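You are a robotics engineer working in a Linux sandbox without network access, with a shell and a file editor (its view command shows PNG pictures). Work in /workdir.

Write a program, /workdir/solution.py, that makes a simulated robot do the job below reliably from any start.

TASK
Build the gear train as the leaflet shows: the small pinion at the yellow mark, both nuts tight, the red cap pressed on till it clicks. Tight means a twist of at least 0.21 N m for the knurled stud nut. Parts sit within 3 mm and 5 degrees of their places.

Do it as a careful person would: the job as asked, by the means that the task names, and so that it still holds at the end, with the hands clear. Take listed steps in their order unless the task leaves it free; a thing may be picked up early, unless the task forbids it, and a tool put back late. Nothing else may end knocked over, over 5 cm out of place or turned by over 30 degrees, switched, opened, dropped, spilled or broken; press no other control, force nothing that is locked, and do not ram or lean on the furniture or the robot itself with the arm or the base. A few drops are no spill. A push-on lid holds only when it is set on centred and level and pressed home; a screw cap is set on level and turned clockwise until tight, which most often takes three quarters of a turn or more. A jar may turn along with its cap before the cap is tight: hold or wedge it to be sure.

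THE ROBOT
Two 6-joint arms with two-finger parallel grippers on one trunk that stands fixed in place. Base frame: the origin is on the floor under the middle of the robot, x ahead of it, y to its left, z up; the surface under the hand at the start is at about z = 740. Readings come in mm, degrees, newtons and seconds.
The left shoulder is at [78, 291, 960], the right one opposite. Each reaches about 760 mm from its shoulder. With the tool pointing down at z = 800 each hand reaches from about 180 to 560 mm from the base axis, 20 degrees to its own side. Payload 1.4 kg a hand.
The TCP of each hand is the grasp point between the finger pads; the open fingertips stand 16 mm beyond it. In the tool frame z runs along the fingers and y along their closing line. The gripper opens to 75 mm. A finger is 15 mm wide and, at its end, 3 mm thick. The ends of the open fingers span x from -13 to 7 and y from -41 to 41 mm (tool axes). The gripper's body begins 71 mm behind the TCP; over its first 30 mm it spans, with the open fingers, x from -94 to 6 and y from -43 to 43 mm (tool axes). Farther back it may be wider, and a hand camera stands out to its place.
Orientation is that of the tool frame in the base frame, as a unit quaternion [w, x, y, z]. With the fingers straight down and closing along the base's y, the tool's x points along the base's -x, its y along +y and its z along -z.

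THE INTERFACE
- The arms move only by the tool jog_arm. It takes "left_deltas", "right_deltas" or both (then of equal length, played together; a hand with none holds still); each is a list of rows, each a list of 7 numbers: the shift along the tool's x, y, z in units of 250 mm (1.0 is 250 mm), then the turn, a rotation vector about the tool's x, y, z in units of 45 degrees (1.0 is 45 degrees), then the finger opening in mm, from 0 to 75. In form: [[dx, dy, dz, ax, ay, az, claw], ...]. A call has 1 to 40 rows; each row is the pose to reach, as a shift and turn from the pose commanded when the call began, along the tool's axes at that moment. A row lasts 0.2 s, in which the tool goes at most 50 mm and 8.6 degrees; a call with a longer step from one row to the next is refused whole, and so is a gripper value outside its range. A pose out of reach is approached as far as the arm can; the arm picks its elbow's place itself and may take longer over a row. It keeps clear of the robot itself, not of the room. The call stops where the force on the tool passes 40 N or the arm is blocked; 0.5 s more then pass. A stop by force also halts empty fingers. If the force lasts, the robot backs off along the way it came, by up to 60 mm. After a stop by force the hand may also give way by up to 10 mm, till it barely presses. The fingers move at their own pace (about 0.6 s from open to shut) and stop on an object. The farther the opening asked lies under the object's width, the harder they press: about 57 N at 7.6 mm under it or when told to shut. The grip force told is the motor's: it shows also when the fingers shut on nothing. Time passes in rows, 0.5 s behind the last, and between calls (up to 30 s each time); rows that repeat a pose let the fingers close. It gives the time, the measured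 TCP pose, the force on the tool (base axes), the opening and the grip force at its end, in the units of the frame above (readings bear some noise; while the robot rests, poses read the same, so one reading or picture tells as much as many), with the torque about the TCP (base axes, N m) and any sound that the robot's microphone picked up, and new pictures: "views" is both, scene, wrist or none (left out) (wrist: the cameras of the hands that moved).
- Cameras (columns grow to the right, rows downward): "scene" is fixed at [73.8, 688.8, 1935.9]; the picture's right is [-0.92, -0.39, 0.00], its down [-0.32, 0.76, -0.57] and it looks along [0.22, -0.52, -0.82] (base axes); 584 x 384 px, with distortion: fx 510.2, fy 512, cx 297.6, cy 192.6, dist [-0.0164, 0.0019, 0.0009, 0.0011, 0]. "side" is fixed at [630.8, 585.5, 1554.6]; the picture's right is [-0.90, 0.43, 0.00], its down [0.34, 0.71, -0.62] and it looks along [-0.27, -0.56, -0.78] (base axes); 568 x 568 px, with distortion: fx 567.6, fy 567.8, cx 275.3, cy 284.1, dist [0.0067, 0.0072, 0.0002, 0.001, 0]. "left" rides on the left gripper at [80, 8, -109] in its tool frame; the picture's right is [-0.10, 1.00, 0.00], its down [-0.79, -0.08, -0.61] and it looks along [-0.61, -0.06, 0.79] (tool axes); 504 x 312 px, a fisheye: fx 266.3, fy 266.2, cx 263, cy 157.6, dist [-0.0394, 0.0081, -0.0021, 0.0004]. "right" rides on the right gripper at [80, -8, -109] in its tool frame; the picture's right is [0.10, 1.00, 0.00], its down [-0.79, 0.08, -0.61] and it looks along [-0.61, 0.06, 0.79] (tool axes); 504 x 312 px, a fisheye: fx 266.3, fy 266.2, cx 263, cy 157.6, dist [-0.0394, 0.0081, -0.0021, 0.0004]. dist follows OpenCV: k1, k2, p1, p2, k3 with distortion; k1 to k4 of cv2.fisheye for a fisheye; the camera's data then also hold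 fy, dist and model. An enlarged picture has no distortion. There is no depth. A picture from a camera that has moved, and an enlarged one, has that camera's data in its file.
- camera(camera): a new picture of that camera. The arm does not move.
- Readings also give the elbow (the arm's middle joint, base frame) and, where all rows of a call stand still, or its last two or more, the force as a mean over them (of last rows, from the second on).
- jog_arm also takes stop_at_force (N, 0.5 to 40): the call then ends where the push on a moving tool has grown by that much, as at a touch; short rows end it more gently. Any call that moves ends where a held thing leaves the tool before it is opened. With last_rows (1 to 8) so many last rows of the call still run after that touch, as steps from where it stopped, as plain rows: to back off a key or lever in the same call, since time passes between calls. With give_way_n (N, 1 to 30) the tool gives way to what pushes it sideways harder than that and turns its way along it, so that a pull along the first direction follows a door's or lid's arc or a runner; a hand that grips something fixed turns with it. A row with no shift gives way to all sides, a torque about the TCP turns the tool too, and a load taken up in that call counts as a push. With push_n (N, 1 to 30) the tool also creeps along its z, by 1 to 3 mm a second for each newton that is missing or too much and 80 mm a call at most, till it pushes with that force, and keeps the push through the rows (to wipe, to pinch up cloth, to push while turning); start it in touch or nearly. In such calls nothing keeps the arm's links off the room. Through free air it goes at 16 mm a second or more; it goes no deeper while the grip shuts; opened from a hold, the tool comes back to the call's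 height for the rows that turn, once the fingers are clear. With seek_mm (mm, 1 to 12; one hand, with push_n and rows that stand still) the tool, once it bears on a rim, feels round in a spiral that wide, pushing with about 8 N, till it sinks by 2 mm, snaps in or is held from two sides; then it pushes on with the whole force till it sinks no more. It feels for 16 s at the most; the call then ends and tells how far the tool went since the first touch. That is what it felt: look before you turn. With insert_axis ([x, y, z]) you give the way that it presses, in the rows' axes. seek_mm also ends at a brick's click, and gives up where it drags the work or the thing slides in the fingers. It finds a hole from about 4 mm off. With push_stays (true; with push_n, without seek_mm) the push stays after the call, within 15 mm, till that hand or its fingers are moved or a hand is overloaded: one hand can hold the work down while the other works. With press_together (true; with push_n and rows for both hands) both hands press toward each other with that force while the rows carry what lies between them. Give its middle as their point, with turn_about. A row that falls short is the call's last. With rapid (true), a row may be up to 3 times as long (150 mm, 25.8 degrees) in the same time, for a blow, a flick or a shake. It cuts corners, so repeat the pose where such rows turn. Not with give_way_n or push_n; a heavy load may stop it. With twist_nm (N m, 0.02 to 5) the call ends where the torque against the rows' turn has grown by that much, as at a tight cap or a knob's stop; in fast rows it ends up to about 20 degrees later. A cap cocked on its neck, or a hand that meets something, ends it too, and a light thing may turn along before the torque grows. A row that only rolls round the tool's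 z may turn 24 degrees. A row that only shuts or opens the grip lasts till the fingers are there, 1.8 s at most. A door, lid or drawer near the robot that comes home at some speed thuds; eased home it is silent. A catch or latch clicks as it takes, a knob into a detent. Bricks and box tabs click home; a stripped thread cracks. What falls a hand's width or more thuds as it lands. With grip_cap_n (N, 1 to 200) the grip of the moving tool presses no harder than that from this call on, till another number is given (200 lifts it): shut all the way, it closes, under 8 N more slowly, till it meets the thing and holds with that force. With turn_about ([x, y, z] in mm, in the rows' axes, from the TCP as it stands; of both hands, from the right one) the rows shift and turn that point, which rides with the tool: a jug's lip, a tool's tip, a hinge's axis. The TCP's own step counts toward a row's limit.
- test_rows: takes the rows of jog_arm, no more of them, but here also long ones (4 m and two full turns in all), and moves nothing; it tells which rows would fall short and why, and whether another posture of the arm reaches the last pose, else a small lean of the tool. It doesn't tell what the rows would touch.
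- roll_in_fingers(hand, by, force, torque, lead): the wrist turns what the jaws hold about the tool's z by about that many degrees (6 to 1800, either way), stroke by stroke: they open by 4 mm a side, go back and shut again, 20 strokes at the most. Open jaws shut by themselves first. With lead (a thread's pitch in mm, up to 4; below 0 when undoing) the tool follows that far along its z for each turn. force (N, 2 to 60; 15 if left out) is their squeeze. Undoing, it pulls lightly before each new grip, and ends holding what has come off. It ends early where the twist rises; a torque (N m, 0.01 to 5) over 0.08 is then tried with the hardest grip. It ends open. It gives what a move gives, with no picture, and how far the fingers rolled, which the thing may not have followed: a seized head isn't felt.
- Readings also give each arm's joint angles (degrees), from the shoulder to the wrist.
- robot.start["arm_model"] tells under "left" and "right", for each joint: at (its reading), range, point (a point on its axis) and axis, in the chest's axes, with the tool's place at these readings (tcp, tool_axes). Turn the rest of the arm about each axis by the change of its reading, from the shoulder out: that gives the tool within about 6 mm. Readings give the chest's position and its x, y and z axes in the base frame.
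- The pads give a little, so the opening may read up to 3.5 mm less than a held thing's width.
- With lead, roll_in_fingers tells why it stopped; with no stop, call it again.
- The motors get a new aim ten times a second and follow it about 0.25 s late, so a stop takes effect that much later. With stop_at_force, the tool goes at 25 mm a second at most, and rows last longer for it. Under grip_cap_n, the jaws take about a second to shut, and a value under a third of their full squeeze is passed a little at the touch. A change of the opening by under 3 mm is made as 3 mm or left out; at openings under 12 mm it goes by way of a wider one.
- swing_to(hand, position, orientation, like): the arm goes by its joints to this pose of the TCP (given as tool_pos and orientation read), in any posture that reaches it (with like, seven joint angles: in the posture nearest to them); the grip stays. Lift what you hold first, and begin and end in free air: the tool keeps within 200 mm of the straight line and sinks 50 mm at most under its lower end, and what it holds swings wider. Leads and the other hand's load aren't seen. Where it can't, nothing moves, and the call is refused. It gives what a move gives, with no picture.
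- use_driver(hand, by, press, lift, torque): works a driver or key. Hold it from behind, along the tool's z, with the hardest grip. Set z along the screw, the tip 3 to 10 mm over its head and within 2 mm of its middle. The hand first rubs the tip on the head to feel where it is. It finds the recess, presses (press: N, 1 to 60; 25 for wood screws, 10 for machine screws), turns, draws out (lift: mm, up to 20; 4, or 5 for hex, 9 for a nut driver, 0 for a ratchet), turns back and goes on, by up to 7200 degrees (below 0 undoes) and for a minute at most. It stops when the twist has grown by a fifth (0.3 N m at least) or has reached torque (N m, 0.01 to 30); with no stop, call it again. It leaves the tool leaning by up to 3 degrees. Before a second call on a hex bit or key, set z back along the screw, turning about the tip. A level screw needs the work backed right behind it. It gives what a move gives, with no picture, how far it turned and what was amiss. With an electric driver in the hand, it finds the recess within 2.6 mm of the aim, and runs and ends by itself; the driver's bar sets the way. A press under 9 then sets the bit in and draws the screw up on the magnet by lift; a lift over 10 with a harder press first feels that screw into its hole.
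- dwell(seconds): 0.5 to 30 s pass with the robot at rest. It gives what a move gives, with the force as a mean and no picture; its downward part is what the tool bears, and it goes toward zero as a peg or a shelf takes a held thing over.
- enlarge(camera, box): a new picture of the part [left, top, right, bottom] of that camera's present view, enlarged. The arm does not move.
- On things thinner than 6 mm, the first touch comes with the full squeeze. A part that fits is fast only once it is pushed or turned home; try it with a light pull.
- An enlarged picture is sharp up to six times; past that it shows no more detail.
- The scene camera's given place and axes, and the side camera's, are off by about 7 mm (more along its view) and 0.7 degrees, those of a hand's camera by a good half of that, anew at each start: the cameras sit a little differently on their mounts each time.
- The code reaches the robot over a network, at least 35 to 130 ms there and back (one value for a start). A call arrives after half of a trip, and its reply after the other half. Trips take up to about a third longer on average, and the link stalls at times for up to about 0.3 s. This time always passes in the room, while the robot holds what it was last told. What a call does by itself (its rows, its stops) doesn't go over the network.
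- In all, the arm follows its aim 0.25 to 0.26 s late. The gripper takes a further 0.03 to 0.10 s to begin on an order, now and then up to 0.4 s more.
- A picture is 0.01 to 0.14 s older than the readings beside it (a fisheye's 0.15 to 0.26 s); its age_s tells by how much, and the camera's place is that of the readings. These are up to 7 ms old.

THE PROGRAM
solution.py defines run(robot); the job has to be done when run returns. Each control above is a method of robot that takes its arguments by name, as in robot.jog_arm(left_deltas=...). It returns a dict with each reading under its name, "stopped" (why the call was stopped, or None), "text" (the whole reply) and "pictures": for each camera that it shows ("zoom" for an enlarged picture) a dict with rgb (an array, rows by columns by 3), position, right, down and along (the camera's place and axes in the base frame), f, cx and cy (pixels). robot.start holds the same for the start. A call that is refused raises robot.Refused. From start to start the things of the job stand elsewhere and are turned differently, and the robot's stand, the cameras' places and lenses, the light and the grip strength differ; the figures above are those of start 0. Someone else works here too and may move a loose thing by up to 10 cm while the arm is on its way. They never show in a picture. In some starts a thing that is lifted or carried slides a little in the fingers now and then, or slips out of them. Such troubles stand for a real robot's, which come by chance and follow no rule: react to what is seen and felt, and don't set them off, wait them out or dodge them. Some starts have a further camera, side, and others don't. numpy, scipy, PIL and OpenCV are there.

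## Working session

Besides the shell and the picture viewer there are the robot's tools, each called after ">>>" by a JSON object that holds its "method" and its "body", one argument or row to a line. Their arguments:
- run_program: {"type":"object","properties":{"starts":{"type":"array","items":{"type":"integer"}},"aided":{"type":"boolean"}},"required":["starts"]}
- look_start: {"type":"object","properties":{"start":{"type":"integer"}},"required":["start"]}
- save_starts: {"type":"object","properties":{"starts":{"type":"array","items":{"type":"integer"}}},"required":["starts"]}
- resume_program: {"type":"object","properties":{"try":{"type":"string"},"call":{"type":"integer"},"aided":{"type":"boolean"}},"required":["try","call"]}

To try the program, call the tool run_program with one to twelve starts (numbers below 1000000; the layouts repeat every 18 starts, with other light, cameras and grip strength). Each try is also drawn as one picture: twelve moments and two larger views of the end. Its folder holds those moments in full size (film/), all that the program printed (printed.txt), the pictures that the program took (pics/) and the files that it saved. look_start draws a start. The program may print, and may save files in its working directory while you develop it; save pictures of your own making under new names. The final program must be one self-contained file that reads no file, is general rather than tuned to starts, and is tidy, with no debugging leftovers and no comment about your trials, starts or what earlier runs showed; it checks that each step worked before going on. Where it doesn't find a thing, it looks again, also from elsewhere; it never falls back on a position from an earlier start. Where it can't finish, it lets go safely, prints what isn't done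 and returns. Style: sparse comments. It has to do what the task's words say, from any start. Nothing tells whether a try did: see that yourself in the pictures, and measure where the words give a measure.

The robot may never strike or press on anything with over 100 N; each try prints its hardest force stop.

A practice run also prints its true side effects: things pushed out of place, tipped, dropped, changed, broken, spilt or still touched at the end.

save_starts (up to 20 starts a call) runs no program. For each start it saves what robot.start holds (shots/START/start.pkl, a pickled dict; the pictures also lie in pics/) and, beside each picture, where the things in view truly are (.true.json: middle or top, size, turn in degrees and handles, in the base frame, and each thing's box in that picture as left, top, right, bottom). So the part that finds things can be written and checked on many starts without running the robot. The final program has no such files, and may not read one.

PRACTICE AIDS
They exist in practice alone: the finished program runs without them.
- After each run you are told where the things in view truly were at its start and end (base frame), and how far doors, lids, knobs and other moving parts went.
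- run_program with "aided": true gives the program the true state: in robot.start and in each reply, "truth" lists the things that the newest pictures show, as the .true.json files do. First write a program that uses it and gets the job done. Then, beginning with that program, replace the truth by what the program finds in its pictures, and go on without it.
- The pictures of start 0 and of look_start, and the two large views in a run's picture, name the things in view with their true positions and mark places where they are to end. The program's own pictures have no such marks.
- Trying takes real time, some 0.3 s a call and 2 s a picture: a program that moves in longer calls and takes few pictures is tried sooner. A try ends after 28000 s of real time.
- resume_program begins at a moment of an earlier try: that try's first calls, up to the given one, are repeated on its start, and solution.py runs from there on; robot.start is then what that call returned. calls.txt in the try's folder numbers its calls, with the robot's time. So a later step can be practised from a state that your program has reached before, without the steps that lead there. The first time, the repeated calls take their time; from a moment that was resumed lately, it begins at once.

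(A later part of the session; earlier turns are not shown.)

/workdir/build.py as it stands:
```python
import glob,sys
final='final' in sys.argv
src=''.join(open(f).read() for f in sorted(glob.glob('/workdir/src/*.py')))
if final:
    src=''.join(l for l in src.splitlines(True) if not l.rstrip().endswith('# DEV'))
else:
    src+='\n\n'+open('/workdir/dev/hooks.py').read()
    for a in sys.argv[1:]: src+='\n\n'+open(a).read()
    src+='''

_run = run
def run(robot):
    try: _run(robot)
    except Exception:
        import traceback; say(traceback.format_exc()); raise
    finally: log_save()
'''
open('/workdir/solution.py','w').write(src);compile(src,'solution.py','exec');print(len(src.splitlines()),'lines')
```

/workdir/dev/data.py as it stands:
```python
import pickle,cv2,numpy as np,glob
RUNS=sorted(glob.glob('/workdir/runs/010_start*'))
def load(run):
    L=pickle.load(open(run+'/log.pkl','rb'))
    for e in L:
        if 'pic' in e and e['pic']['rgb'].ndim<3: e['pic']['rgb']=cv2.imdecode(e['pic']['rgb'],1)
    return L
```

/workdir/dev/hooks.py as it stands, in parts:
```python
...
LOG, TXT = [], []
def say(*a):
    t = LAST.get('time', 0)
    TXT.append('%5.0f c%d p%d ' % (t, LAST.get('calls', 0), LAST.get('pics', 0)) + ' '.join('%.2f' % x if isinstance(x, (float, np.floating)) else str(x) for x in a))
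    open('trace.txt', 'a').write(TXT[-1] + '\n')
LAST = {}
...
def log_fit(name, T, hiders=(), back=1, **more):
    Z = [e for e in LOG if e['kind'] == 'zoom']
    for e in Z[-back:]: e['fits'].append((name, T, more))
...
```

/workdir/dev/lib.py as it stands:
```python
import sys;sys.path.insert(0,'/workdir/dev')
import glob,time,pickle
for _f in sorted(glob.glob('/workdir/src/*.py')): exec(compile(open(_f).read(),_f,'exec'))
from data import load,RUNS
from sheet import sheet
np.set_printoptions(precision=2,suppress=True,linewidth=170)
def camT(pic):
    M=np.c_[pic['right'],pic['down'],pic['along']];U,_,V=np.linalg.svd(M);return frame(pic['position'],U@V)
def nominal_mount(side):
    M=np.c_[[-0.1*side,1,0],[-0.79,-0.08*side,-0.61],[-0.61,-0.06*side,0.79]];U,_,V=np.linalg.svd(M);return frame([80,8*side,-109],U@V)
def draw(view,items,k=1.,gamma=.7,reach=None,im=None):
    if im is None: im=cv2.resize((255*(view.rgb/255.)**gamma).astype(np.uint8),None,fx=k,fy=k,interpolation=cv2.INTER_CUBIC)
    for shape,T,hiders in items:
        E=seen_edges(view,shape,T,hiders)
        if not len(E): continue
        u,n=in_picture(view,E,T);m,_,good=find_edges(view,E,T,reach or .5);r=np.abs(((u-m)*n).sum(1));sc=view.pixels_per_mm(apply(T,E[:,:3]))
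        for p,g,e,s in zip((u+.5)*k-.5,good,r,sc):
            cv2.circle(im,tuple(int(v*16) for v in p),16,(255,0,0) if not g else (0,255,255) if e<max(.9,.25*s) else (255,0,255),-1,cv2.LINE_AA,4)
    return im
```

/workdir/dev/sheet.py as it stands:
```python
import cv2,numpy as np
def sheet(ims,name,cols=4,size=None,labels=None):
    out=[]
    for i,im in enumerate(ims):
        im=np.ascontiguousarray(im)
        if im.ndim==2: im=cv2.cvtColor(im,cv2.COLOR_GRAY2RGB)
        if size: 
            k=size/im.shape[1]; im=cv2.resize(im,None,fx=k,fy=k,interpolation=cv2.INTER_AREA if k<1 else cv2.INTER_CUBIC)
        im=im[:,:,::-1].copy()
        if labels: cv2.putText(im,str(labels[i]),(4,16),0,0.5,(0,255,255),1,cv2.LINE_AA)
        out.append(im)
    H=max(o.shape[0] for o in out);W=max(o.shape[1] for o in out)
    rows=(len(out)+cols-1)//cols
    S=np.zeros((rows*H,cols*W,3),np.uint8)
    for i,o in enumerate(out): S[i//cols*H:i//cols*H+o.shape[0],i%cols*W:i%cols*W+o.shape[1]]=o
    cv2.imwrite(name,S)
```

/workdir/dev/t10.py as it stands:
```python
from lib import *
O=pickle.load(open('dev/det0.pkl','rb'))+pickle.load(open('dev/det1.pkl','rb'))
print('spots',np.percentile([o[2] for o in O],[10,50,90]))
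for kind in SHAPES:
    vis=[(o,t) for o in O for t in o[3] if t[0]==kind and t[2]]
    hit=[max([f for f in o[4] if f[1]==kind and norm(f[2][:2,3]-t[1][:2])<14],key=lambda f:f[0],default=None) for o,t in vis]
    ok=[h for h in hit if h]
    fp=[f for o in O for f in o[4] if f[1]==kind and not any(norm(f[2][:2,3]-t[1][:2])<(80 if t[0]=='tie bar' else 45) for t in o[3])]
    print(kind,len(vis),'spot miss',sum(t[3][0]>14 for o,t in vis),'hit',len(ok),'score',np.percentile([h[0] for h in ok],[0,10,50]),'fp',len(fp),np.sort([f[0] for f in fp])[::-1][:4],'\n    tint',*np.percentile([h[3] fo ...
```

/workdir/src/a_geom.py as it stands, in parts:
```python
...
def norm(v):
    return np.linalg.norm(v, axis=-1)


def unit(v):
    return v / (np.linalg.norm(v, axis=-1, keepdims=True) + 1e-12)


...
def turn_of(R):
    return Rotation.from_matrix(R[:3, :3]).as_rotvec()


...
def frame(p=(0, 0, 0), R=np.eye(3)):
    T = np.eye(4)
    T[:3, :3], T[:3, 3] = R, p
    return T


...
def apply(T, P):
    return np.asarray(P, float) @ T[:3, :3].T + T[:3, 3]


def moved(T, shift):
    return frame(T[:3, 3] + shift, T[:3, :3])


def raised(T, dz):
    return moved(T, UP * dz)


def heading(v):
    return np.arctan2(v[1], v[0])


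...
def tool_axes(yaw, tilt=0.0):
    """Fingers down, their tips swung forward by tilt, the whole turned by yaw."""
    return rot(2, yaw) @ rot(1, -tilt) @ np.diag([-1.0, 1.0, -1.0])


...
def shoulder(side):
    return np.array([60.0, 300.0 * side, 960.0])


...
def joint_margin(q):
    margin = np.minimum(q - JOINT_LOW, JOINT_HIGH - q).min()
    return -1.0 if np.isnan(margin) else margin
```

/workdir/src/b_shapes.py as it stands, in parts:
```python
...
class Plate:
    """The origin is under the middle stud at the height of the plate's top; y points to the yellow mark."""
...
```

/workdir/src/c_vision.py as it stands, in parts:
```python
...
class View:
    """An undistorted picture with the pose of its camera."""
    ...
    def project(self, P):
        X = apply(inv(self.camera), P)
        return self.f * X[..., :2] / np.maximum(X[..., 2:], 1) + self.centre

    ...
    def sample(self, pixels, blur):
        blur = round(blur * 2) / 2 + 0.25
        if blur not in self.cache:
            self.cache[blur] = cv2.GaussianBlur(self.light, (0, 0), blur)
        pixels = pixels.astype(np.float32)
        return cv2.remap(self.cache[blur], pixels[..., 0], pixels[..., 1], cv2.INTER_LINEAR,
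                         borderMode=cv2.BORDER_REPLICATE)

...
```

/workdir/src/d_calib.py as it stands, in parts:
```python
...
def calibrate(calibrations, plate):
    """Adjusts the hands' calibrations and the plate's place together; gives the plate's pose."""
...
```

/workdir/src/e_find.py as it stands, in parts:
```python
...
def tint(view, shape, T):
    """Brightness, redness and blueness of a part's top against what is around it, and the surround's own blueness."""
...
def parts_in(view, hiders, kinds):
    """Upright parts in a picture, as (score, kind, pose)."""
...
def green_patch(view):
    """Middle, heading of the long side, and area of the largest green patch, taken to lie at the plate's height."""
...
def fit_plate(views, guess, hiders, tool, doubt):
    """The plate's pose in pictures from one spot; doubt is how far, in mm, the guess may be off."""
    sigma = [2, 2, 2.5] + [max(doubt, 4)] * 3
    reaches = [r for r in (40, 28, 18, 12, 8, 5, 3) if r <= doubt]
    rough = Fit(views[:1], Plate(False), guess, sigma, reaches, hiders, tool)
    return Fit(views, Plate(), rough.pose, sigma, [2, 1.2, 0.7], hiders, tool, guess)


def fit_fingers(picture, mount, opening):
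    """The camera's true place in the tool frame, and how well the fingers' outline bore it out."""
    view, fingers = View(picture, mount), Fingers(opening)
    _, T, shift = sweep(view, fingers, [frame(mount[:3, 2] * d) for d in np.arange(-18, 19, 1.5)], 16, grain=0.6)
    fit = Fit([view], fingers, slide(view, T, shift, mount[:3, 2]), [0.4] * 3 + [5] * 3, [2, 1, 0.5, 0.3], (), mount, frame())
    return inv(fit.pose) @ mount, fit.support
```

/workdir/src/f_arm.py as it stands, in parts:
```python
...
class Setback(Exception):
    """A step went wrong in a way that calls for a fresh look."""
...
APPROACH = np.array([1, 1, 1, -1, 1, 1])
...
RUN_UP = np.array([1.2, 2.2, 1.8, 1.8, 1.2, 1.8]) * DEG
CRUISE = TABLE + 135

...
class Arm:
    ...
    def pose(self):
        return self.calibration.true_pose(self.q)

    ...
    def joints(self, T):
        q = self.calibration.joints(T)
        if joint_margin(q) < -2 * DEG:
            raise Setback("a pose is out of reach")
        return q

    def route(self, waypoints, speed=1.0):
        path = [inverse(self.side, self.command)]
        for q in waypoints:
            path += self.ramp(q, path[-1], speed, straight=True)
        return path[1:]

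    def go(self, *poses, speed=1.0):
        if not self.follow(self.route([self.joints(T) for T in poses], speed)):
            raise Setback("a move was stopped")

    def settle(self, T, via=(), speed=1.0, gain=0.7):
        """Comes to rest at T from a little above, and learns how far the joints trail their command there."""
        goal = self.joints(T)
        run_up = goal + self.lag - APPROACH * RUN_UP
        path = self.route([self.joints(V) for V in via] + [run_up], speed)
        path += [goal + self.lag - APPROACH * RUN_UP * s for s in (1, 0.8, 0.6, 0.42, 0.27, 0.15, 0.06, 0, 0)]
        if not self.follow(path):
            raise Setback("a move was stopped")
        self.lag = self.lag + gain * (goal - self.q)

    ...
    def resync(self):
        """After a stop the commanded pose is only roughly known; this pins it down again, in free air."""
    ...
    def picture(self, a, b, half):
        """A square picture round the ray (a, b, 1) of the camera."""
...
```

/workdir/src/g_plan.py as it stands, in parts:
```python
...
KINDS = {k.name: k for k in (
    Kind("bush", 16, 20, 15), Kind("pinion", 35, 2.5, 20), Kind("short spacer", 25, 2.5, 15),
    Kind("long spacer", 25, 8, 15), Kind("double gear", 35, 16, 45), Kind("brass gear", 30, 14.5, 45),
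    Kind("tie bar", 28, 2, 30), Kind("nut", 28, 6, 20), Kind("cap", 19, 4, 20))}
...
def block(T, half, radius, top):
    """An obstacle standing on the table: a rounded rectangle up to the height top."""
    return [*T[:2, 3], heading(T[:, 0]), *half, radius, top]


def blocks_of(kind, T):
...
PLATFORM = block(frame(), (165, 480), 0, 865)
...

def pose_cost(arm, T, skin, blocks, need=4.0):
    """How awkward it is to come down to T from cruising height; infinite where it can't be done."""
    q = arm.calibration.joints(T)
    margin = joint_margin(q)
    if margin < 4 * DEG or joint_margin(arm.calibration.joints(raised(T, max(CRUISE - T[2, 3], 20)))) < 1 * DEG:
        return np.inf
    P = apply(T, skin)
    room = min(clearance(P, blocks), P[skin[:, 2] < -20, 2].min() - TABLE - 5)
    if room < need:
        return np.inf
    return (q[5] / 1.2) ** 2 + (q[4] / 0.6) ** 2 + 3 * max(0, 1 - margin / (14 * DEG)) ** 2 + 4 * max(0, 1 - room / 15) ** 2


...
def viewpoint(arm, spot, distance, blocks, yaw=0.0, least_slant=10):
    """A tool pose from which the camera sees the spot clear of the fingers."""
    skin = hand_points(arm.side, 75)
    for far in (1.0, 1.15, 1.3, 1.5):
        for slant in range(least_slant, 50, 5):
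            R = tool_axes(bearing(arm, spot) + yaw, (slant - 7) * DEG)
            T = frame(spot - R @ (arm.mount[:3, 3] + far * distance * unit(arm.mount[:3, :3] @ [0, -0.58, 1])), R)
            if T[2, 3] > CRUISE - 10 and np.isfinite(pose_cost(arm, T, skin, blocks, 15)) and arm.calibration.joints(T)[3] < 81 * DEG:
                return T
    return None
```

```bash
cd /workdir && cat dev/ex6.py; cat dev/t6.py; python - <<'E'
import json,glob
for k in (0,2,5,8,13):
    for t in json.load(open(f'/workdir/shots/{k}/pics/000_scene.true.json')) if 1 else []:
        if isinstance(t,dict) and not any(w in t['name'] for w in('bush','gear','spacer','nut','cap','bar','pinion')): print(k,t)
print(json.load(open(f'/workdir/shots/0/pics/000_scene.true.json'))[:3])
E
```

```text
CAM={'left':np.array([80,8,-109.]),'right':np.array([80,-8,-109.])}
def fish(cam,a,b):
    r=np.hypot(a,b)+1e-9;t=np.arctan(r);k=cam['dist'];s=t*(1+k[0]*t**2+k[1]*t**4+k[2]*t**6+k[3]*t**8)/r
    return np.array([cam['f']*a*s+cam['cx'],cam['fy']*b*s+cam['cy']])
def shot(a,ca,cb,h,tag):
    cam=a.r.start['pictures'][a.n]
    u0,u1=fish(cam,ca-h,cb),fish(cam,ca+h,cb);v=np.clip((u0[1]+u1[1])/2,8,304)
    z=a.zoom([u0[0],v-8,u1[0],v+8],tag);LOG[-1]['want']=(ca,cb,h)
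def aim(a,P,h,tag):
    cam=a.r.start['pictures'][a.n];R0=qR(a.r.start[a.n+'_orientation'])
    he=R0.T@np.c_[cam['right'],cam['down'],cam['along']]
    X=(np.array(P)-a.p-a.R@CAM[a.n])@(a.R@he)
    shot(a,X[0]/X[2],X[1]/X[2],max(h/X[2],.17),tag);LOG[-1]['P']=P
def run(robot):
    th=robot.start['truth'];C=[np.array(t['centre']) for t in th if 'quad' in t['name']][0]
    rng=np.random.default_rng(int(abs(robot.start['left_tool_pos'][0]*10)))
    LOG.append(dict(kind='start',C=C,truth=th))
    arms=[A(robot,'left'),A(robot,'right')]
    park=lambda a:a.swing([290,-400*SIDE[a.n],950],toolR(0))
    for a in arms: park(a)
    for a in arms:
        s=-SIDE[a.n];sh=np.array([60,300*s])
        for p,tilt in (([330,340*s,950],0),([490,340*s,940],25),([490,110*s,940],25),([330,100*s,950],0)):
            if a.swing(p,toolR(0,tilt)) is None: continue
            shot(a,0,-.45,.62,'survey')
            if p[1]==340*s and tilt==0:
                shot(a,0,-.1,.4,'fingers');a.go(a.cp,g=20,hold=3);shot(a,0,-.05,.2,'fingers');a.go(a.cp,g=75,hold=3)
        k=0
        for it in range(300):
            if k>=6: break
            tilt=rng.uniform(0,35);side=rng.uniform(-10,10)
            yaw=np.degrees(np.arctan2(*(C[:2]-sh)[::-1]))+rng.uniform(-50,50)
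            R=toolR(yaw,tilt)@Rx(np.radians(side))
            if k<3: p=np.array([C[0],C[1],770])-R@(CAM[a.n]+np.array([-.25,0,.97])*rng.uniform(250,320))
            else: p=np.array([C[0],C[1]+52*(k-4),rng.uniform(855,875)])
            q=ik(a.n,p,R)
            if not ok(q,5) or p[2]<855 or (p+R@CAM[a.n])[2]<880 or (p+R@CAM[a.n])[0]<200: continue
            if a.swing(p,R) is None: continue
            k+=1;aim(a,[C[0],C[1],775],140,'plate')
        a.go([*a.cp[:2],max(a.cp[2],880)])
        for t in th:
            P=np.array(t['centre'])
            if 'quad' in t['name'] or t['size'][0]>200 or t['name'] in('leaflet',) or 'tin' in t['name'] or 'box' in t['name'] or t['size'][2]>50: continue
            if np.linalg.norm(P[:2]-sh)>np.linalg.norm(P[:2]+sh*[-1,1]): continue
            for it in range(200):
                tilt=rng.uniform(-5,25 if it<100 else 42);yaw=np.degrees(np.arctan2(*(P[:2]-sh)[::-1]))+rng.uniform(-30,30)
                R=toolR(yaw,tilt);p=np.array([*P[:2],rng.uniform(815,840)])-R[:,0]*-rng.uniform(5,45)*[1,1,0]
                c=p+R@CAM[a.n]
                near=lambda x:abs(x[0]-C[0])<70 and abs(x[1]-C[1])<125
                if near(p): p[2]=862;c=p+R@CAM[a.n]
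                if ok(ik(a.n,p,R),4) and ok(ik(a.n,[*p[:2],885],R),4) and c[2]>865 and (c[0]>200 or it>150): break
            else: continue
            if a.swing([*p[:2],885],R) is None: continue
            if a.swing(p,R) is None: continue
            aim(a,P,t['size'][0]*.5+25,t['name'])
            a.swing([*p[:2],885],R)
        park(a)
    for e in LOG:
        if 'pic' in e: e['pic']['rgb']=cv2.imencode('.png',e['pic']['rgb'])[1]
    save()
from lib import *
insts=pickle.load(open('dev/plates2.pkl','rb'));MOUNT=pickle.load(open('dev/mount.pkl','rb'))
for I in insts:
    v,_,hid=I['views'][0];v.log=np.log(v.rgb.astype(np.float32)+16);e=I['e'];tool=frame(e['p'],e['R'])
    I['fit']=Fit([v],Plate(),I['T'],I['sigma'],[1,.6],hid,about=tool);v.cache={};v.log=None
OUT={}
for mode in ('cam','tool'):
  tot=[]
  for r in RUNS:
    r=r[-2:];cal=[Calibration(1),Calibration(-1)]
    for c in cal:
        W=[I for I in insts if I['run']==r and I['side']==c.side and I['fit'].support>.6]
        D=[inv(frame(I['e']['p'],I['e']['R']))@I['given'] for I in W]
        M=frame(np.mean([d[:3,3] for d in D],0),Rotation.from_matrix([d[:3,:3] for d in D]).mean().as_matrix())
        for I in W:
            tool=frame(I['e']['p'],I['e']['R'])
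            c.add(inverse(c.side,tool if mode=='tool' else I['given']@inv(M)),inv(tool)@I['fit'].pose,I['fit'].information)
    t=time.time();P=calibrate(cal,W[0]['prior']);OUT[r]=(cal[0].x,cal[1].x,P,W[0]['prior'])
    R=np.array([twist(inv(c.true_pose(q))@P@inv(s)) for c in cal for q,s,_ in c.sightings]);R[:,:3]/=DEG;tot.append(R)
    if mode=='tool': print(r,P[:2,3]-W[0]['prior'][:2,3],'%.2f'%(heading(P[:,0])/DEG),cal[0].x[:6]/DEG,cal[1].x[:6]/DEG,np.abs(R).mean(0))
  print(mode,np.abs(np.vstack(tot)).mean(0),time.time()-t)
pickle.dump(OUT,open('dev/cal.pkl','wb'))Traceback (most recent call last):
  File "<stdin>", line 5, in <module>
KeyError: slice(None, 3, None)
```

```bash
cd /workdir && ls pics | head -50; cat runs/011_start20/calls.txt | head -8; python dev/t10.py
```

```text
a.png
scenes0.png
scenes1.png
1 1.6 s swing_to
2 1.6 s enlarge
3 2.8 s swing_to
4 4.7 s jog_arm
5 6.1 s jog_arm
6 6.1 s enlarge
7 7.5 s jog_arm
8 7.5 s enlarge
spots [45. 45. 45.]
bush 54 spot miss 3 hit 51 score [0.09 0.18 0.22] fp 85 [0.12 0.11 0.1  0.1 ] 
    tint [-0.67 -0.59 -0.25  0.27  2.06] [-0.06  0.05  0.12  0.17  0.17] [-0.38 -0.29 -0.18 -0.    0.09] [-0.58 -0.5  -0.36 -0.29 -0.22]
pinion 24 spot miss 2 hit 22 score [0.1  0.17 0.22] fp 409 [0.16 0.13 0.12 0.12] 
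    tint [-0.42 -0.41 -0.1   0.24  0.34] [-0.17 -0.17 -0.14 -0.08 -0.05] [0.09 0.15 0.25 0.32 0.33] [-0.5  -0.47 -0.34 -0.25 -0.2 ]
short spacer 22 spot miss 2 hit 20 score [0.16 0.22 0.25] fp 385 [0.2  0.19 0.19 0.19] 
    tint [-1.33 -1.25 -1.1  -0.63 -0.61] [-0.15 -0.14 -0.12 -0.03 -0.01] [0.05 0.09 0.22 0.29 0.29] [-0.45 -0.45 -0.34 -0.25 -0.22]
long spacer 28 spot miss 3 hit 25 score [0.12 0.2  0.25] fp 273 [0.25 0.18 0.17 0.16] 
    tint [-1.19 -1.16 -0.77 -0.29 -0.24] [-0.18 -0.17 -0.14 -0.09 -0.06] [0.13 0.18 0.26 0.35 0.37] [-0.5  -0.47 -0.4  -0.29 -0.27]
double gear 18 spot miss 2 hit 14 score [0.13 0.15 0.2 ] fp 16 [0.09 0.09 0.09 0.08] 
    tint [-0.29 -0.25 -0.1   0.69  0.74] [-0.21 -0.21 -0.18 -0.15 -0.14] [0.21 0.24 0.32 0.36 0.36] [-0.49 -0.48 -0.4  -0.28 -0.23]
brass gear 15 spot miss 3 hit 12 score [0.17 0.25 0.27] fp 57 [0.13 0.13 0.12 0.11] 
    tint [-0.    0.03  0.12  0.58  0.69] [-0.09 -0.07 -0.01  0.02  0.02] [-0.42 -0.41 -0.29 -0.03 -0.03] [-0.45 -0.43 -0.36 -0.31 -0.29]
tie bar 26 spot miss 7 hit 19 score [0.19 0.25 0.28] fp 245 [0.12 0.12 0.12 0.11] 
    tint [-0.02 -0.02  0.06  0.19  0.26] [0.11 0.14 0.2  0.24 0.25] [-0.94 -0.91 -0.4  -0.14 -0.04] [-0.53 -0.52 -0.4  -0.35 -0.32]
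nut 57 spot miss 10 hit 46 score [0.14 0.2  0.23] fp 266 [0.21 0.2  0.19 0.18] 
    tint [-0.19 -0.18 -0.04  0.24  0.33] [-0.21 -0.19 -0.17 -0.11 -0.1 ] [0.16 0.19 0.32 0.41 0.43] [-0.57 -0.53 -0.4  -0.28 -0.25]
cap 30 spot miss 4 hit 26 score [0.1  0.14 0.21] fp 448 [0.17 0.17 0.16 0.16] 
    tint [-0.93 -0.9  -0.67 -0.31 -0.23] [0.46 0.7  1.05 1.23 1.3 ] [-0.57 -0.55 -0.28  0.06  0.16] [-0.55 -0.51 -0.44 -0.36 -0.29]
```

```bash
cd /workdir && python - <<'E'
import json,glob
d=json.load(open(f'/workdir/shots/0/pics/000_scene.true.json'));print(d.keys())
for k in d: print(k,str(d[k])[:1500])
E
```

```text
dict_keys(['time_s', 'things'])
time_s 0.0
things [{'name': 'bronze gear bush', 'centre': [651.0, 208.0, 761.0], 'size': [26.0, 26.0, 42.0], 'yaw': -5.0, 'tilt': 0, 'foot_top_z': [740.0, 782.0], 'box': [163, 234, 174, 248]}, {'name': 'bronze gear bush', 'centre': [290.0, 99.0, 761.0], 'size': [26.0, 26.0, 42.0], 'yaw': 170.0, 'tilt': 0, 'foot_top_z': [740.0, 782.0], 'box': [305, 246, 315, 261]}, {'name': 'bronze gear bush', 'centre': [586.0, -30.0, 761.0], 'size': [26.0, 26.0, 42.0], 'yaw': -147.0, 'tilt': 0, 'foot_top_z': [740.0, 782.0], 'box': [227, 174, 236, 188]}, {'name': 'small pinion', 'centre': [442.0, 255.0, 746.0], 'size': [36.0, 36.0, 12.0], 'yaw': 151.0, 'tilt': 0, 'foot_top_z': [740.0, 752.0], 'box': [224, 279, 238, 293]}, {'name': 'short spacer', 'centre': [475.0, 367.0, 746.0], 'size': [25.0, 25.0, 13.0], 'yaw': 38.0, 'tilt': 0, 'foot_top_z': [740.0, 753.0], 'box': [193, 315, 203, 326]}, {'name': 'long spacer', 'centre': [269.0, 290.0, 752.0], 'size': [25.0, 25.0, 25.0], 'yaw': -169.0, 'tilt': 0, 'foot_top_z': [740.0, 765.0], 'box': [283, 316, 294, 330]}, {'name': 'double gear', 'centre': [280.0, -184.0, 758.0], 'size': [76.0, 76.0, 37.0], 'yaw': -4.0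, 'tilt': 0, 'foot_top_z': [740.0, 777.0], 'box': [341, 164, 363, 179]}, {'name': 'brass gear', 'centre': [434.0, -398.0, 752.0], 'size': [76.0, 76.0, 24.0], 'yaw': -122.0, 'tilt': 0, 'foot_top_z': [740.0, 764.0], 'box': [314, 101, 338, 120]}, {'name': 'orange tie bar', 'centre': [317.0, -391.0, 745.0], 'size': [136.0, 28.0, 10.0], 'yaw': 94.0, 'tilt': 0, 'foot_to
```

View /workdir/pics/scenes0.png

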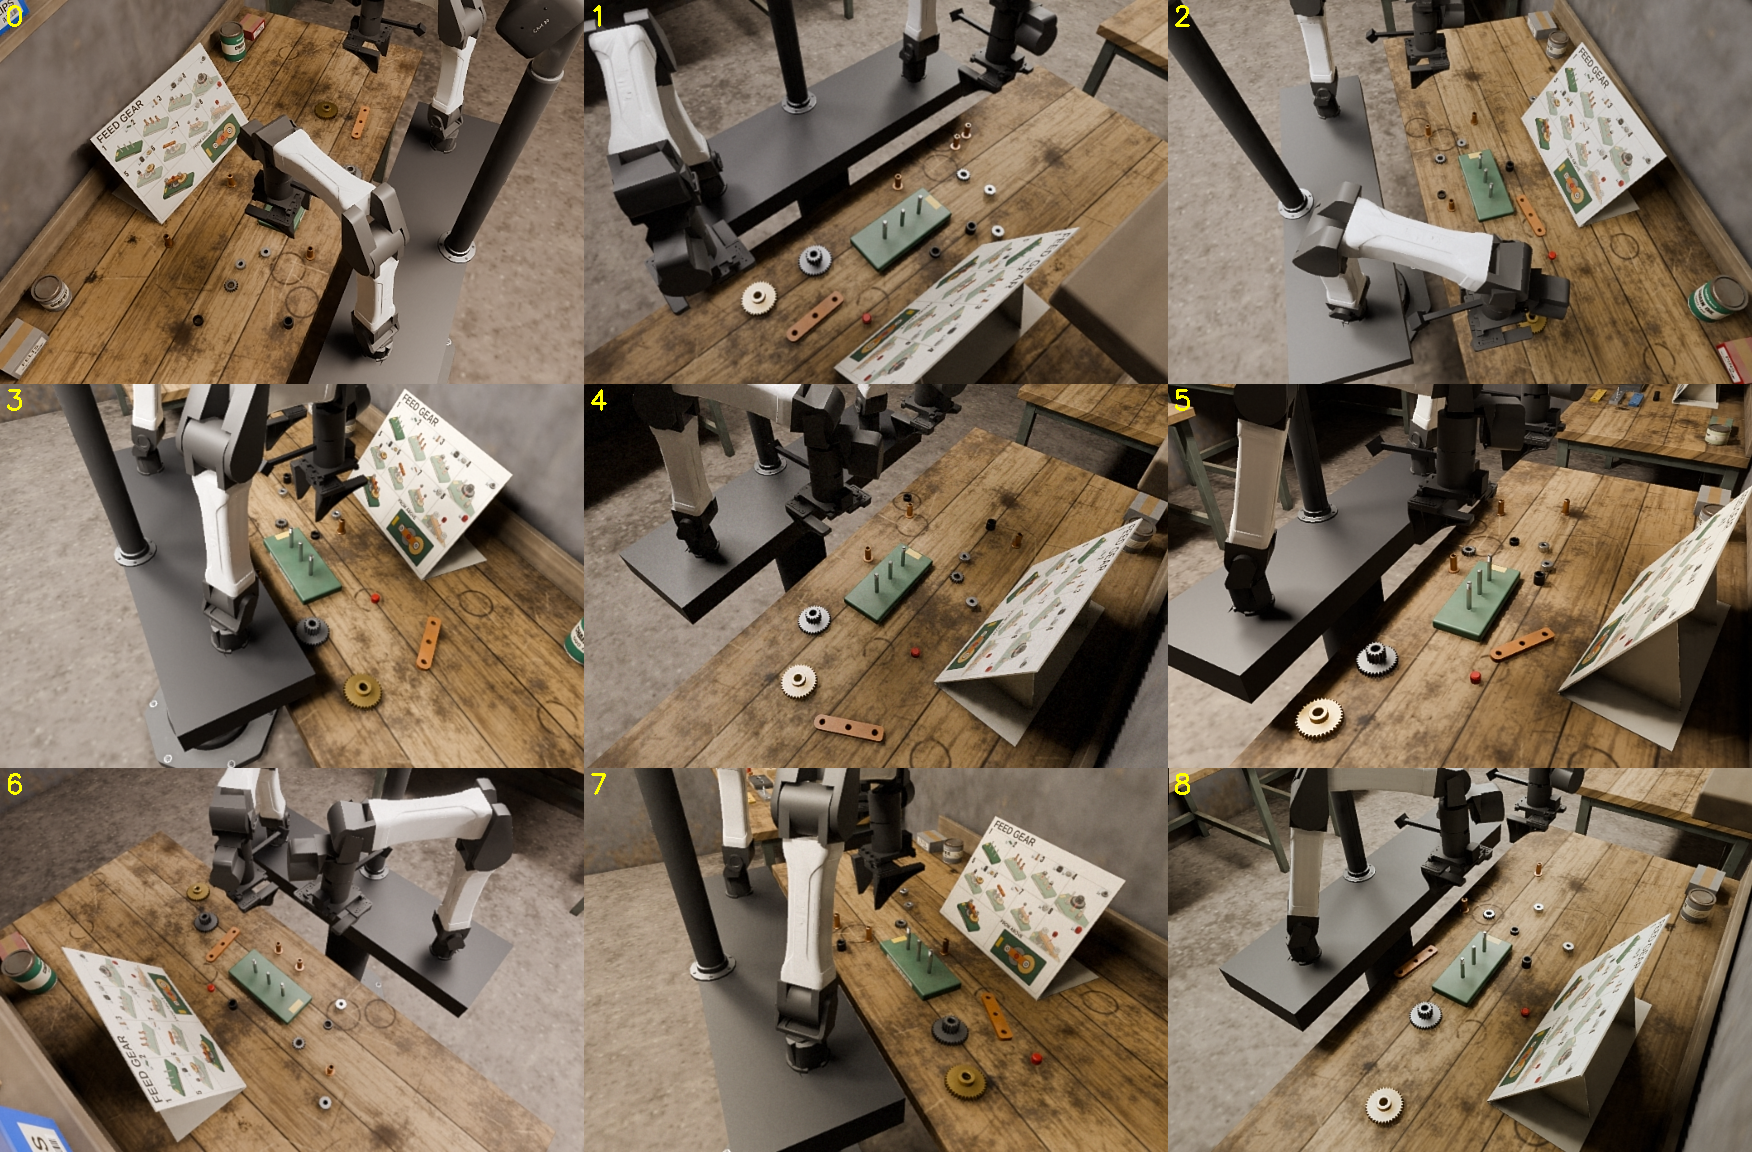

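```bash
cd /workdir && df -h . | tail -1; du -sh runs; ls runs/011_start20/pics | head -8; cat runs/011_start20/pics/$(ls runs/011_start20/pics | grep json | sed -n 6p); rm dev/ba0.pkl dev/plates.pkl; python - <<'E'
import sys;sys.path.insert(0,'dev')
from lib import *
L=load('runs/011_start20')
z=[e for e in L if e['kind']=='zoom'][1];print({k:(v.shape if hasattr(v,'shape') else v) for k,v in z['pic'].items()})
print([e for e in L if e['kind']=='move'][3]['r']['text'])
E
```

```text
/dev/vda        252G  3.0G   79G   4% /
1.2G	runs
000_left.json
000_left.png
000_right.json
000_right.png
000_scene.json
000_scene.png
000_side.json
000_side.png
{"position": [290.7, 45.5, 1065.6], "right": [0.7996, 0.5999, 0.0236], "down": [0.3374, -0.4814, 0.8089], "along": [0.4966, -0.6389, -0.5874], "f": 511.3, "cx": 68.1, "cy": 541.7, "age_s": 0.192}{'position': (3,), 'right': (3,), 'down': (3,), 'along': (3,), 'f': 511.3, 'cx': 68.1, 'cy': 541.7, 'age_s': 0.192, 'rgb': (504, 504, 3)}
time: 6.1
left_tool_pos: [356.5, -38.8, 983.4]
left_orientation: [0.129, 0.4, 0.905, -0.059]
left_ft_force: [-0.1, -0.2, 0.1]
left_torque: [0.02, 0.05, 0.04]
left_grip_width: 74.9
left_grasp_force: 0.1
left_joint angles: [48.8, 37.0, 0.0, 54.0, 72.7, 90.1, 1.0]
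left_elbow: [178.0, 165.0, 1171.0]
right_tool_pos: [292.4, -452.1, 998.1]
right_orientation: [0.0, 0.0, 1.0, -0.004]
right_ft_force: [0.9, -1.1, 0.4]
right_torque: [-0.05, 0.01, 0.02]
right_grip_width: 74.9
right_grasp_force: 0.1
right_joint angles: [-28.6, 9.4, 0.0, 90.3, 80.1, 90.5, -28.5]
right_elbow: [115.2, -329.8, 1220.0]
left joints allow a turn about the tool's z of: [120.0, -120.0]
chest position: [0.0, -0.1, 959.9]
chest axes: [[1.0, 0.0, 0.0], [0.0, 1.0, 0.0], [0.0, 0.0, 1.0]]
```

```bash
cd /workdir && python - <<'E'
import re
s=open('src/g_plan.py').read()
s=s.replace('''def pose_cost(arm, T, skin, blocks, need=4.0):
    """How awkward it is to come down to T from cruising height; infinite where it can't be done."""
    q = arm.calibration.joints(T)
    margin = joint_margin(q)
    if margin < 4 * DEG or joint_margin(arm.calibration.joints(raised(T, max(CRUISE - T[2, 3], 20)))) < 1 * DEG:
        return np.inf
''','''def pose_cost(arm, T, skin, blocks, need=4.0, rise=55.0):
    """How awkward it is to come straight down to T by rise; infinite where it can't be done."""
    q = arm.calibration.joints(T)
    margin = min(joint_margin(q), joint_margin(arm.calibration.joints(raised(T, rise))) + 2 * DEG)
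    if margin < 5 * DEG:
        return np.inf
''')
s=s.replace("np.isfinite(pose_cost(arm, T, skin, blocks, 15)) and arm.calibration.joints(T)[3] < 81 * DEG:","np.isfinite(pose_cost(arm, T, skin, blocks, 15, 20)):")
open('src/g_plan.py','w').write(s)
s=open('src/f_arm.py').read()
s=s.replace("CRUISE = TABLE + 135","CRUISE = TABLE + 150")
s=s.replace('''    def settle(self, T, via=(), speed=1.0, gain=0.7):
        """Comes to rest at T from a little above, and learns how far the joints trail their command there."""
        goal = self.joints(T)
        run_up = goal + self.lag - APPROACH * RUN_UP
        path = self.route([self.joints(V) for V in via] + [run_up], speed)
''','''    def overhead(self, T):
        """The way up from T to cruising height, drawn in toward the shoulder where the reach runs out."""
        if T[2, 3] > CRUISE - 5:
            return []
        top, inward = raised(T, CRUISE - T[2, 3]), unit((shoulder(self.side) - T[:3, 3]) * [1, 1, 0])
        for d in range(0, 80, 10):
            if joint_margin(self.calibration.joints(moved(top, inward * d))) > 0:
                return [raised(T, min(55, CRUISE - T[2, 3])), moved(top, inward * d)] if d else [top]
        return [raised(T, 55)]

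    def way_to(self, T):
        here = self.pose
        return [] if norm((T - here)[:2, 3]) < 12 else self.overhead(here) + self.overhead(raised(T, 20))[::-1]

    def settle(self, T, speed=1.0, gain=0.7):
        """Comes to rest at T from a little above, and learns how far the joints trail their command there."""
        goal = self.joints(T)
        run_up = goal + self.lag - APPROACH * RUN_UP
        path = self.route([self.joints(V) + self.lag for V in self.way_to(T)] + [run_up], speed)
''')
open('src/f_arm.py','w').write(s)
E
cat > src/h_bench.py <<'E'


# ---------------------------------------------------------------- what lies on the table

STEPS = [("bush", 1, 0), ("bush", 0, 0), ("bush", -1, 0), ("pinion", 1, 4), ("short spacer", -1, 4),
         ("double gear", 0, 4), ("long spacer", 1, 16), ("brass gear", -1, 17), ("tie bar", 0, 42),
         ("nut", 1, 52), ("nut", -1, 52), ("cap", 0, 52)]
GREY, DARK = ((-0.7, 9), (-9, -0.03), (0.06, 9)), ((-9, -0.1), (-9, 0.01), (0.02, 9))
TINTS = {"bush": ((-9, 9), (0.0, 0.4), (-9, 0.1)), "pinion": GREY, "double gear": GREY, "nut": GREY,
         "short spacer": DARK, "long spacer": DARK, "brass gear": ((-0.5, 9), (-0.15, 0.07), (-9, 0.04)),
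         "tie bar": ((-0.5, 9), (0.06, 0.6), (-9, 0.04)), "cap": ((-9, 9), (0.35, 9), (-9, 9))}
FAR_SIDE = block(frame([940, 0, 0]), (380, 900), 0, 1200)


def looks_like(view, name, T):
    colour = tint(view, SHAPES[name], T)
    return all(low < c < high for c, (low, high) in zip(colour, TINTS[name]))


def best_turn(views, fit, sigma, hiders, about):
    """The double gear's two wheels repeat only every 90 degrees; this tries the turns in between."""
    tries = (Fit(views, fit.shape, fit.pose @ frame(R=rot(2, k * 10 * DEG)), sigma, [0.8, 0.5], hiders, about) for k in range(9))
    return max(tries, key=lambda f: f.support)


class Part:
    def __init__(self, name, pose, score=0.0):
        self.name, self.kind, self.shape, self.pose, self.score = name, KINDS[name], SHAPES[name], pose, score

    @property
    def place(self):
        return self.pose[:3, 3]

    def covers(self, other):
        x, y, _ = apply(inv(self.pose), other.place)
        if isinstance(self.shape, Bar):
            return np.hypot(max(abs(x) - 54, 0), y) < 22
        return np.hypot(x, y) < self.shape.radius + 10


class Bench:
    """The two arms and all that they have seen. Fitted parts have their poses in the plate's frame."""

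    def __init__(self, robot):
        self.arms = [Arm(robot, "left"), Arm(robot, "right")]
        self.plate, self.loose, self.fitted = None, [], []

    def blocks(self, without=None):
        blocks = [PLATFORM] + [b for p in self.loose if p is not without for b in blocks_of(p.kind, p.pose)]
        if self.plate is not None:
            blocks.append(block(self.plate, Plate.half, 0, Plate.level))
            blocks += [block(self.plate @ frame([0, 52 * k, 0]), (0, 0), 5, Plate.level + top) for k, top in Plate.studs.items()]
            blocks += [b for p in self.fitted if p is not without for b in blocks_of(p.kind, self.plate @ p.pose)]
        return blocks

    def on_plate(self, plate, without=None):
        return [(p.shape, plate @ p.pose) for p in self.fitted if p is not without]

    def park(self, arm):
        rest = frame([300, 400 * arm.side, 950], tool_axes(0, 10 * DEG))
        if norm(arm.pose[:3, 3] - rest[:3, 3]) > 30:
            arm.go(*arm.way_to(rest), rest)

    def use(self, arm):
        self.park(self.arms[arm is self.arms[0]])
        arm.resync()

    def look(self, arm, spot, distance, radius, yaw=0.0, slant=10):
        T = viewpoint(arm, spot, distance, self.blocks() + [FAR_SIDE], yaw * DEG, slant)
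        if T is None:
            return None
        self.use(arm)
        arm.settle(T)
        return arm.view(spot, radius)

    def find_cameras(self):
        for arm in self.arms:
            for k in range(4):
                mount, support = fit_fingers(arm.picture(0, -0.1, 0.4), arm.mount, arm.opening)
                say("fingers", arm.name, support, mount[:3, 3] - arm.mount[:3, 3])  # DEV
                if support > 0.8:
                    arm.mount = mount
                    break
                self.look(arm, np.array([300 + 50 * k, 300 * arm.side, TABLE]), 260, 100)

    def sight_plate(self, arm, view):
        """Fits the plate, wherever it lies in the picture, and adds that to the arm's calibration."""
        patch = green_patch(view)
        if patch is None or patch[2] < 9000:
            return False
        hiders = [arm.fingers]
        guesses = [frame(patch[0], rot(2, patch[1] + a * DEG)) for a in (-90, 90)]
        fit = max((fit_plate([view], T, hiders + self.on_plate(T), arm.pose, 18) for T in guesses), key=lambda f: f.support)
        log_fit("plate", fit.pose, support=fit.support)  # DEV
        say("plate", arm.name, fit.support, fit.count, fit.pose[:3, 3], turn_of(fit.pose) / DEG)  # DEV
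        if fit.support < 0.55 or fit.count < 120:
            return False
        arm.calibration.add(arm.q, inv(arm.pose) @ fit.pose, fit.information)
        self.plate = calibrate([a.calibration for a in self.arms], fit.pose)
        return True

    def find_plate(self):
        for x, y, side in ((400, 0, 0), (400, 0, 1), (330, 150, 0), (330, -150, 1), (520, 100, 0), (520, -100, 1)):
            arm = self.arms[side]
            view = self.look(arm, np.array([x, y, Plate.level]), 380, 300)
            patch = view and green_patch(view)
            if patch and patch[2] > 5000:
                view = self.look(arm, patch[0], 320, 170)
                if view and self.sight_plate(arm, view):
                    return
        raise Setback("the green plate was not found")

    def calibrate_arms(self):
        for arm in self.arms:
            for yaw, slant, distance in ((-40, 15, 290), (40, 15, 290), (0, 40, 260), (0, 10, 260),
                                         (-20, 30, 320), (20, 30, 320), (0, 25, 360), (60, 25, 300), (-60, 25, 300)):
                if len(arm.calibration.sightings) < 4 + (arm is self.arms[0]):
                    view = self.look(arm, self.plate[:3, 3], distance, 160, yaw, slant)
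                    view and self.sight_plate(arm, view)
            say("calibrated", arm.name, len(arm.calibration.sightings), arm.calibration.x[:6], self.plate[:2, 3], heading(self.plate[:, 0]) / DEG)  # DEV

    def wanted(self):
        names = [name for name, _, _ in STEPS[len(self.fitted):]]
        return {name: names.count(name) for name in names}

    def spot_parts(self, arm, view, names):
        found = []
        for score, name, T in parts_in(view, [arm.fingers], names):
            part = Part(name, T, score)
            off_plate = (np.abs(apply(inv(self.plate), part.place)[:2]) > np.add(Plate.half, 5)).any()
            if off_plate and looks_like(view, name, T) and not any(f.name == name and f.covers(part) for f in found):
                found.append(part)
        return found

    def sort_out(self, found):
        """Keeps the best sighting at each place, large parts first, and no more of a kind than are wanted."""
        kept, wanted = [], self.wanted()
        for part in sorted(found, key=lambda p: -p.score - 0.1 * (p.shape.radius > 30 and p.score > 0.135)):
            if part.score > 0.11 and wanted.get(part.name) and not any(p.covers(part) or part.covers(p) for p in kept):
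                kept.append(part)
                wanted[part.name] -= 1
        self.loose = kept
        return not any(wanted.values())

    def survey(self, shift=0.0):
        found = []
        for arm in self.arms[::-1]:
            for x, y in ((270, 120), (470, 120), (650, 120), (650, 370), (470, 370), (270, 370)):
                view = self.look(arm, np.array([x + shift, (y + shift) * arm.side, TABLE]), 290, 190)
                if view:
                    found += self.spot_parts(arm, view, self.wanted())
        complete = self.sort_out(found)
        log_survey(self, found)  # DEV
        return complete
E
cat >> dev/hooks.py <<'E'
NAME = {'bronze gear bush': 'bush', 'small pinion': 'pinion', 'short spacer': 'short spacer', 'long spacer': 'long spacer', 'double gear': 'double gear', 'brass gear': 'brass gear', 'orange tie bar': 'tie bar', 'knurled stud nut': 'nut', 'red dust cap': 'cap'}
def log_survey(bench, found):
    LOG.append(dict(kind='survey', found=[(p.name, p.pose, p.score) for p in found], kept=[(p.name, p.pose, p.score) for p in bench.loose], plate=bench.plate))
    say('survey', len(bench.loose), ' '.join('%s %.0f,%.0f %.2f;' % (p.name, *p.place[:2], p.score) for p in bench.loose))
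E
cat > dev/x1.py <<'E'
def run(robot):
    b = Bench(robot)
    LOG.append(dict(kind='start', truth=robot.start.get('truth')))
    b.find_cameras(); b.find_plate(); b.calibrate_arms(); ok = b.survey()
    print(ok, LAST.get('time'), LAST['pics'])
    LOG.append(dict(kind='state', x=[a.calibration.x for a in b.arms], mount=[a.mount for a in b.arms], plate=b.plate, lag=[a.lag for a in b.arms], command=[a.command for a in b.arms], loose=[(p.name, p.pose, p.score) for p in b.loose]))
E
python build.py dev/x1.py && python - <<'E'
import pickle,sys
sys.path.insert(0,'/workdir')
exec(open('/workdir/solution.py').read())
class R: start=pickle.load(open('/workdir/shots/0/start.pkl','rb'))
b=Bench(R)
print(R.start['pictures']['left'].keys())
for arm in b.arms:
  for x, y in ((270, 120), (470, 120), (650, 120), (650, 370), (470, 370), (270, 370),(400,0),(305,-100),(505,-100)):
    T=viewpoint(arm,np.array([x,y*arm.side,TABLE]),290,b.blocks()+[FAR_SIDE],0,10)
    print(x,y,None if T is None else (T[:3,3],np.degrees(arm.joints(T)),norm((T@arm.mount)[:3,3]-[x,y*arm.side,TABLE])))
E
```

```text
1084 lines
dict_keys(['position', 'right', 'down', 'along', 'f', 'cx', 'cy', 'fy', 'dist', 'model', 'age_s', 'rgb'])
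270 120 (array([291.35,  94.66, 920.17]), array([-41.39,  16.29,  99.26,  61.53,   0.22,  -0.8 ]), np.float64(289.9999999997492))
470 120 (array([454.07, 121.16, 922.49]), array([-24.37,  29.42,  80.23,  52.06,  -0.05,  -0.69]), np.float64(289.9999999997491))
650 120 (array([ 476.68,  169.1 , 1007.83]), array([-17.46,  11.34,  91.38,  38.65,  -0.21,  -0.46]), np.float64(434.9999999996238))
650 370 (array([ 495.43,  348.02, 1022.5 ]), array([ 6.2 , 16.46, 79.56, 50.44, -0.34, -0.45]), np.float64(434.99999999962364))
470 370 (array([456.07, 362.2 , 922.49]), array([ 8.89, 22.26, 90.76, 48.76, -0.3 , -0.75]), np.float64(289.99999999974915))
270 370 (array([302.71, 375.27, 920.17]), array([ 17.32,   4.71, 113.23,  59.27,  -0.18,  -1.1 ]), np.float64(289.9999999997492))
400 0 (array([397.15,  -4.61, 923.11]), array([-42.01,  40.34,  62.04,  64.35,   0.13,  -0.63]), np.float64(289.9999999997491))
305 -100 (array([ 300.92, -103.57,  923.11]), array([-59.06,  45.1 ,  53.69,  67.82,   0.21,  -0.61]), np.float64(289.9999999997491))
505 -100 (array([466.84, -72.88, 917.11]), array([-42.48,  51.54,  46.2 ,  53.59,  -0.01,  -0.6 ]), np.float64(289.9999999997491))
270 120 (array([291.88, -95.32, 919.72]), array([41.25, 16.3 , 99.34, 61.43, -0.23,  0.66]), np.float64(289.99999999974915))
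470 120 (array([ 454.5 , -121.89,  922.05]), array([24.26, 29.45, 80.29, 51.98,  0.02,  0.58]), np.float64(289.99999999974904))
650 120 (array([ 477.22, -170.25, 1007.37]), array([17.27, 11.37, 91.44, 38.55,  0.09,  0.31]), np.float64(434.99999999962364))
650 370 (array([ 495.42, -349.29, 1022.04]), array([-6.39, 16.48, 79.65, 50.33,  0.24,  0.29]), np.float64(434.9999999996237))
470 370 (array([ 456.02, -363.05,  922.05]), array([-9.01, 22.29, 90.81, 48.67,  0.27,  0.63]), np.float64(289.9999999997491))
270 370 (array([ 302.42, -376.07,  919.72]), array([-17.49,   4.72, 113.32,  59.17,   0.17,   0.94]), np.float64(289.99999999974915))
400 0 (array([397.75,   4.02, 922.66]), array([41.91, 40.35, 62.12, 64.25, -0.15,  0.53]), np.float64(289.9999999997492))
305 -100 (array([301.67, 103.18, 922.66]), array([58.96, 45.1 , 53.78, 67.72, -0.23,  0.51]), np.float64(289.9999999997492))
505 -100 (array([467.53,  72.37, 916.69]), array([42.39, 51.59, 46.21, 53.53, -0.03,  0.51]), np.float64(289.99999999974915))
```

```bash
cd /workdir && cat > dev/t20.py <<'E'
from lib import *
import json
ims=[]
for k in range(18):
    S=pickle.load(open(f'shots/{k}/start.pkl','rb'));pic=S['pictures']['scene'];v=View(pic,camT(pic))
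    th=json.load(open(f'shots/{k}/pics/000_scene.true.json'))['things']
    C=[t['centre'] for t in th if 'quad' in t['name']]
    x,y=np.meshgrid(np.arange(900,100,-2.5),np.arange(600,-600,-2.5),indexing='ij')
    im=(v.sample(v.project(np.dstack([x,y,x*0+740])),.3)-16).clip(0,255).astype(np.uint8)
    for X in range(200,900,100): im[int((900-X)/2.5),::6]=(0,255,255)
    if C: im[int((900-C[0][0]-200)/2.5),::2]=(255,0,0)
    ims.append(im)
sheet(ims,'pics/a.png',4,labels=list(range(18)))
E
python dev/t20.py
```

```text
(no output)
```

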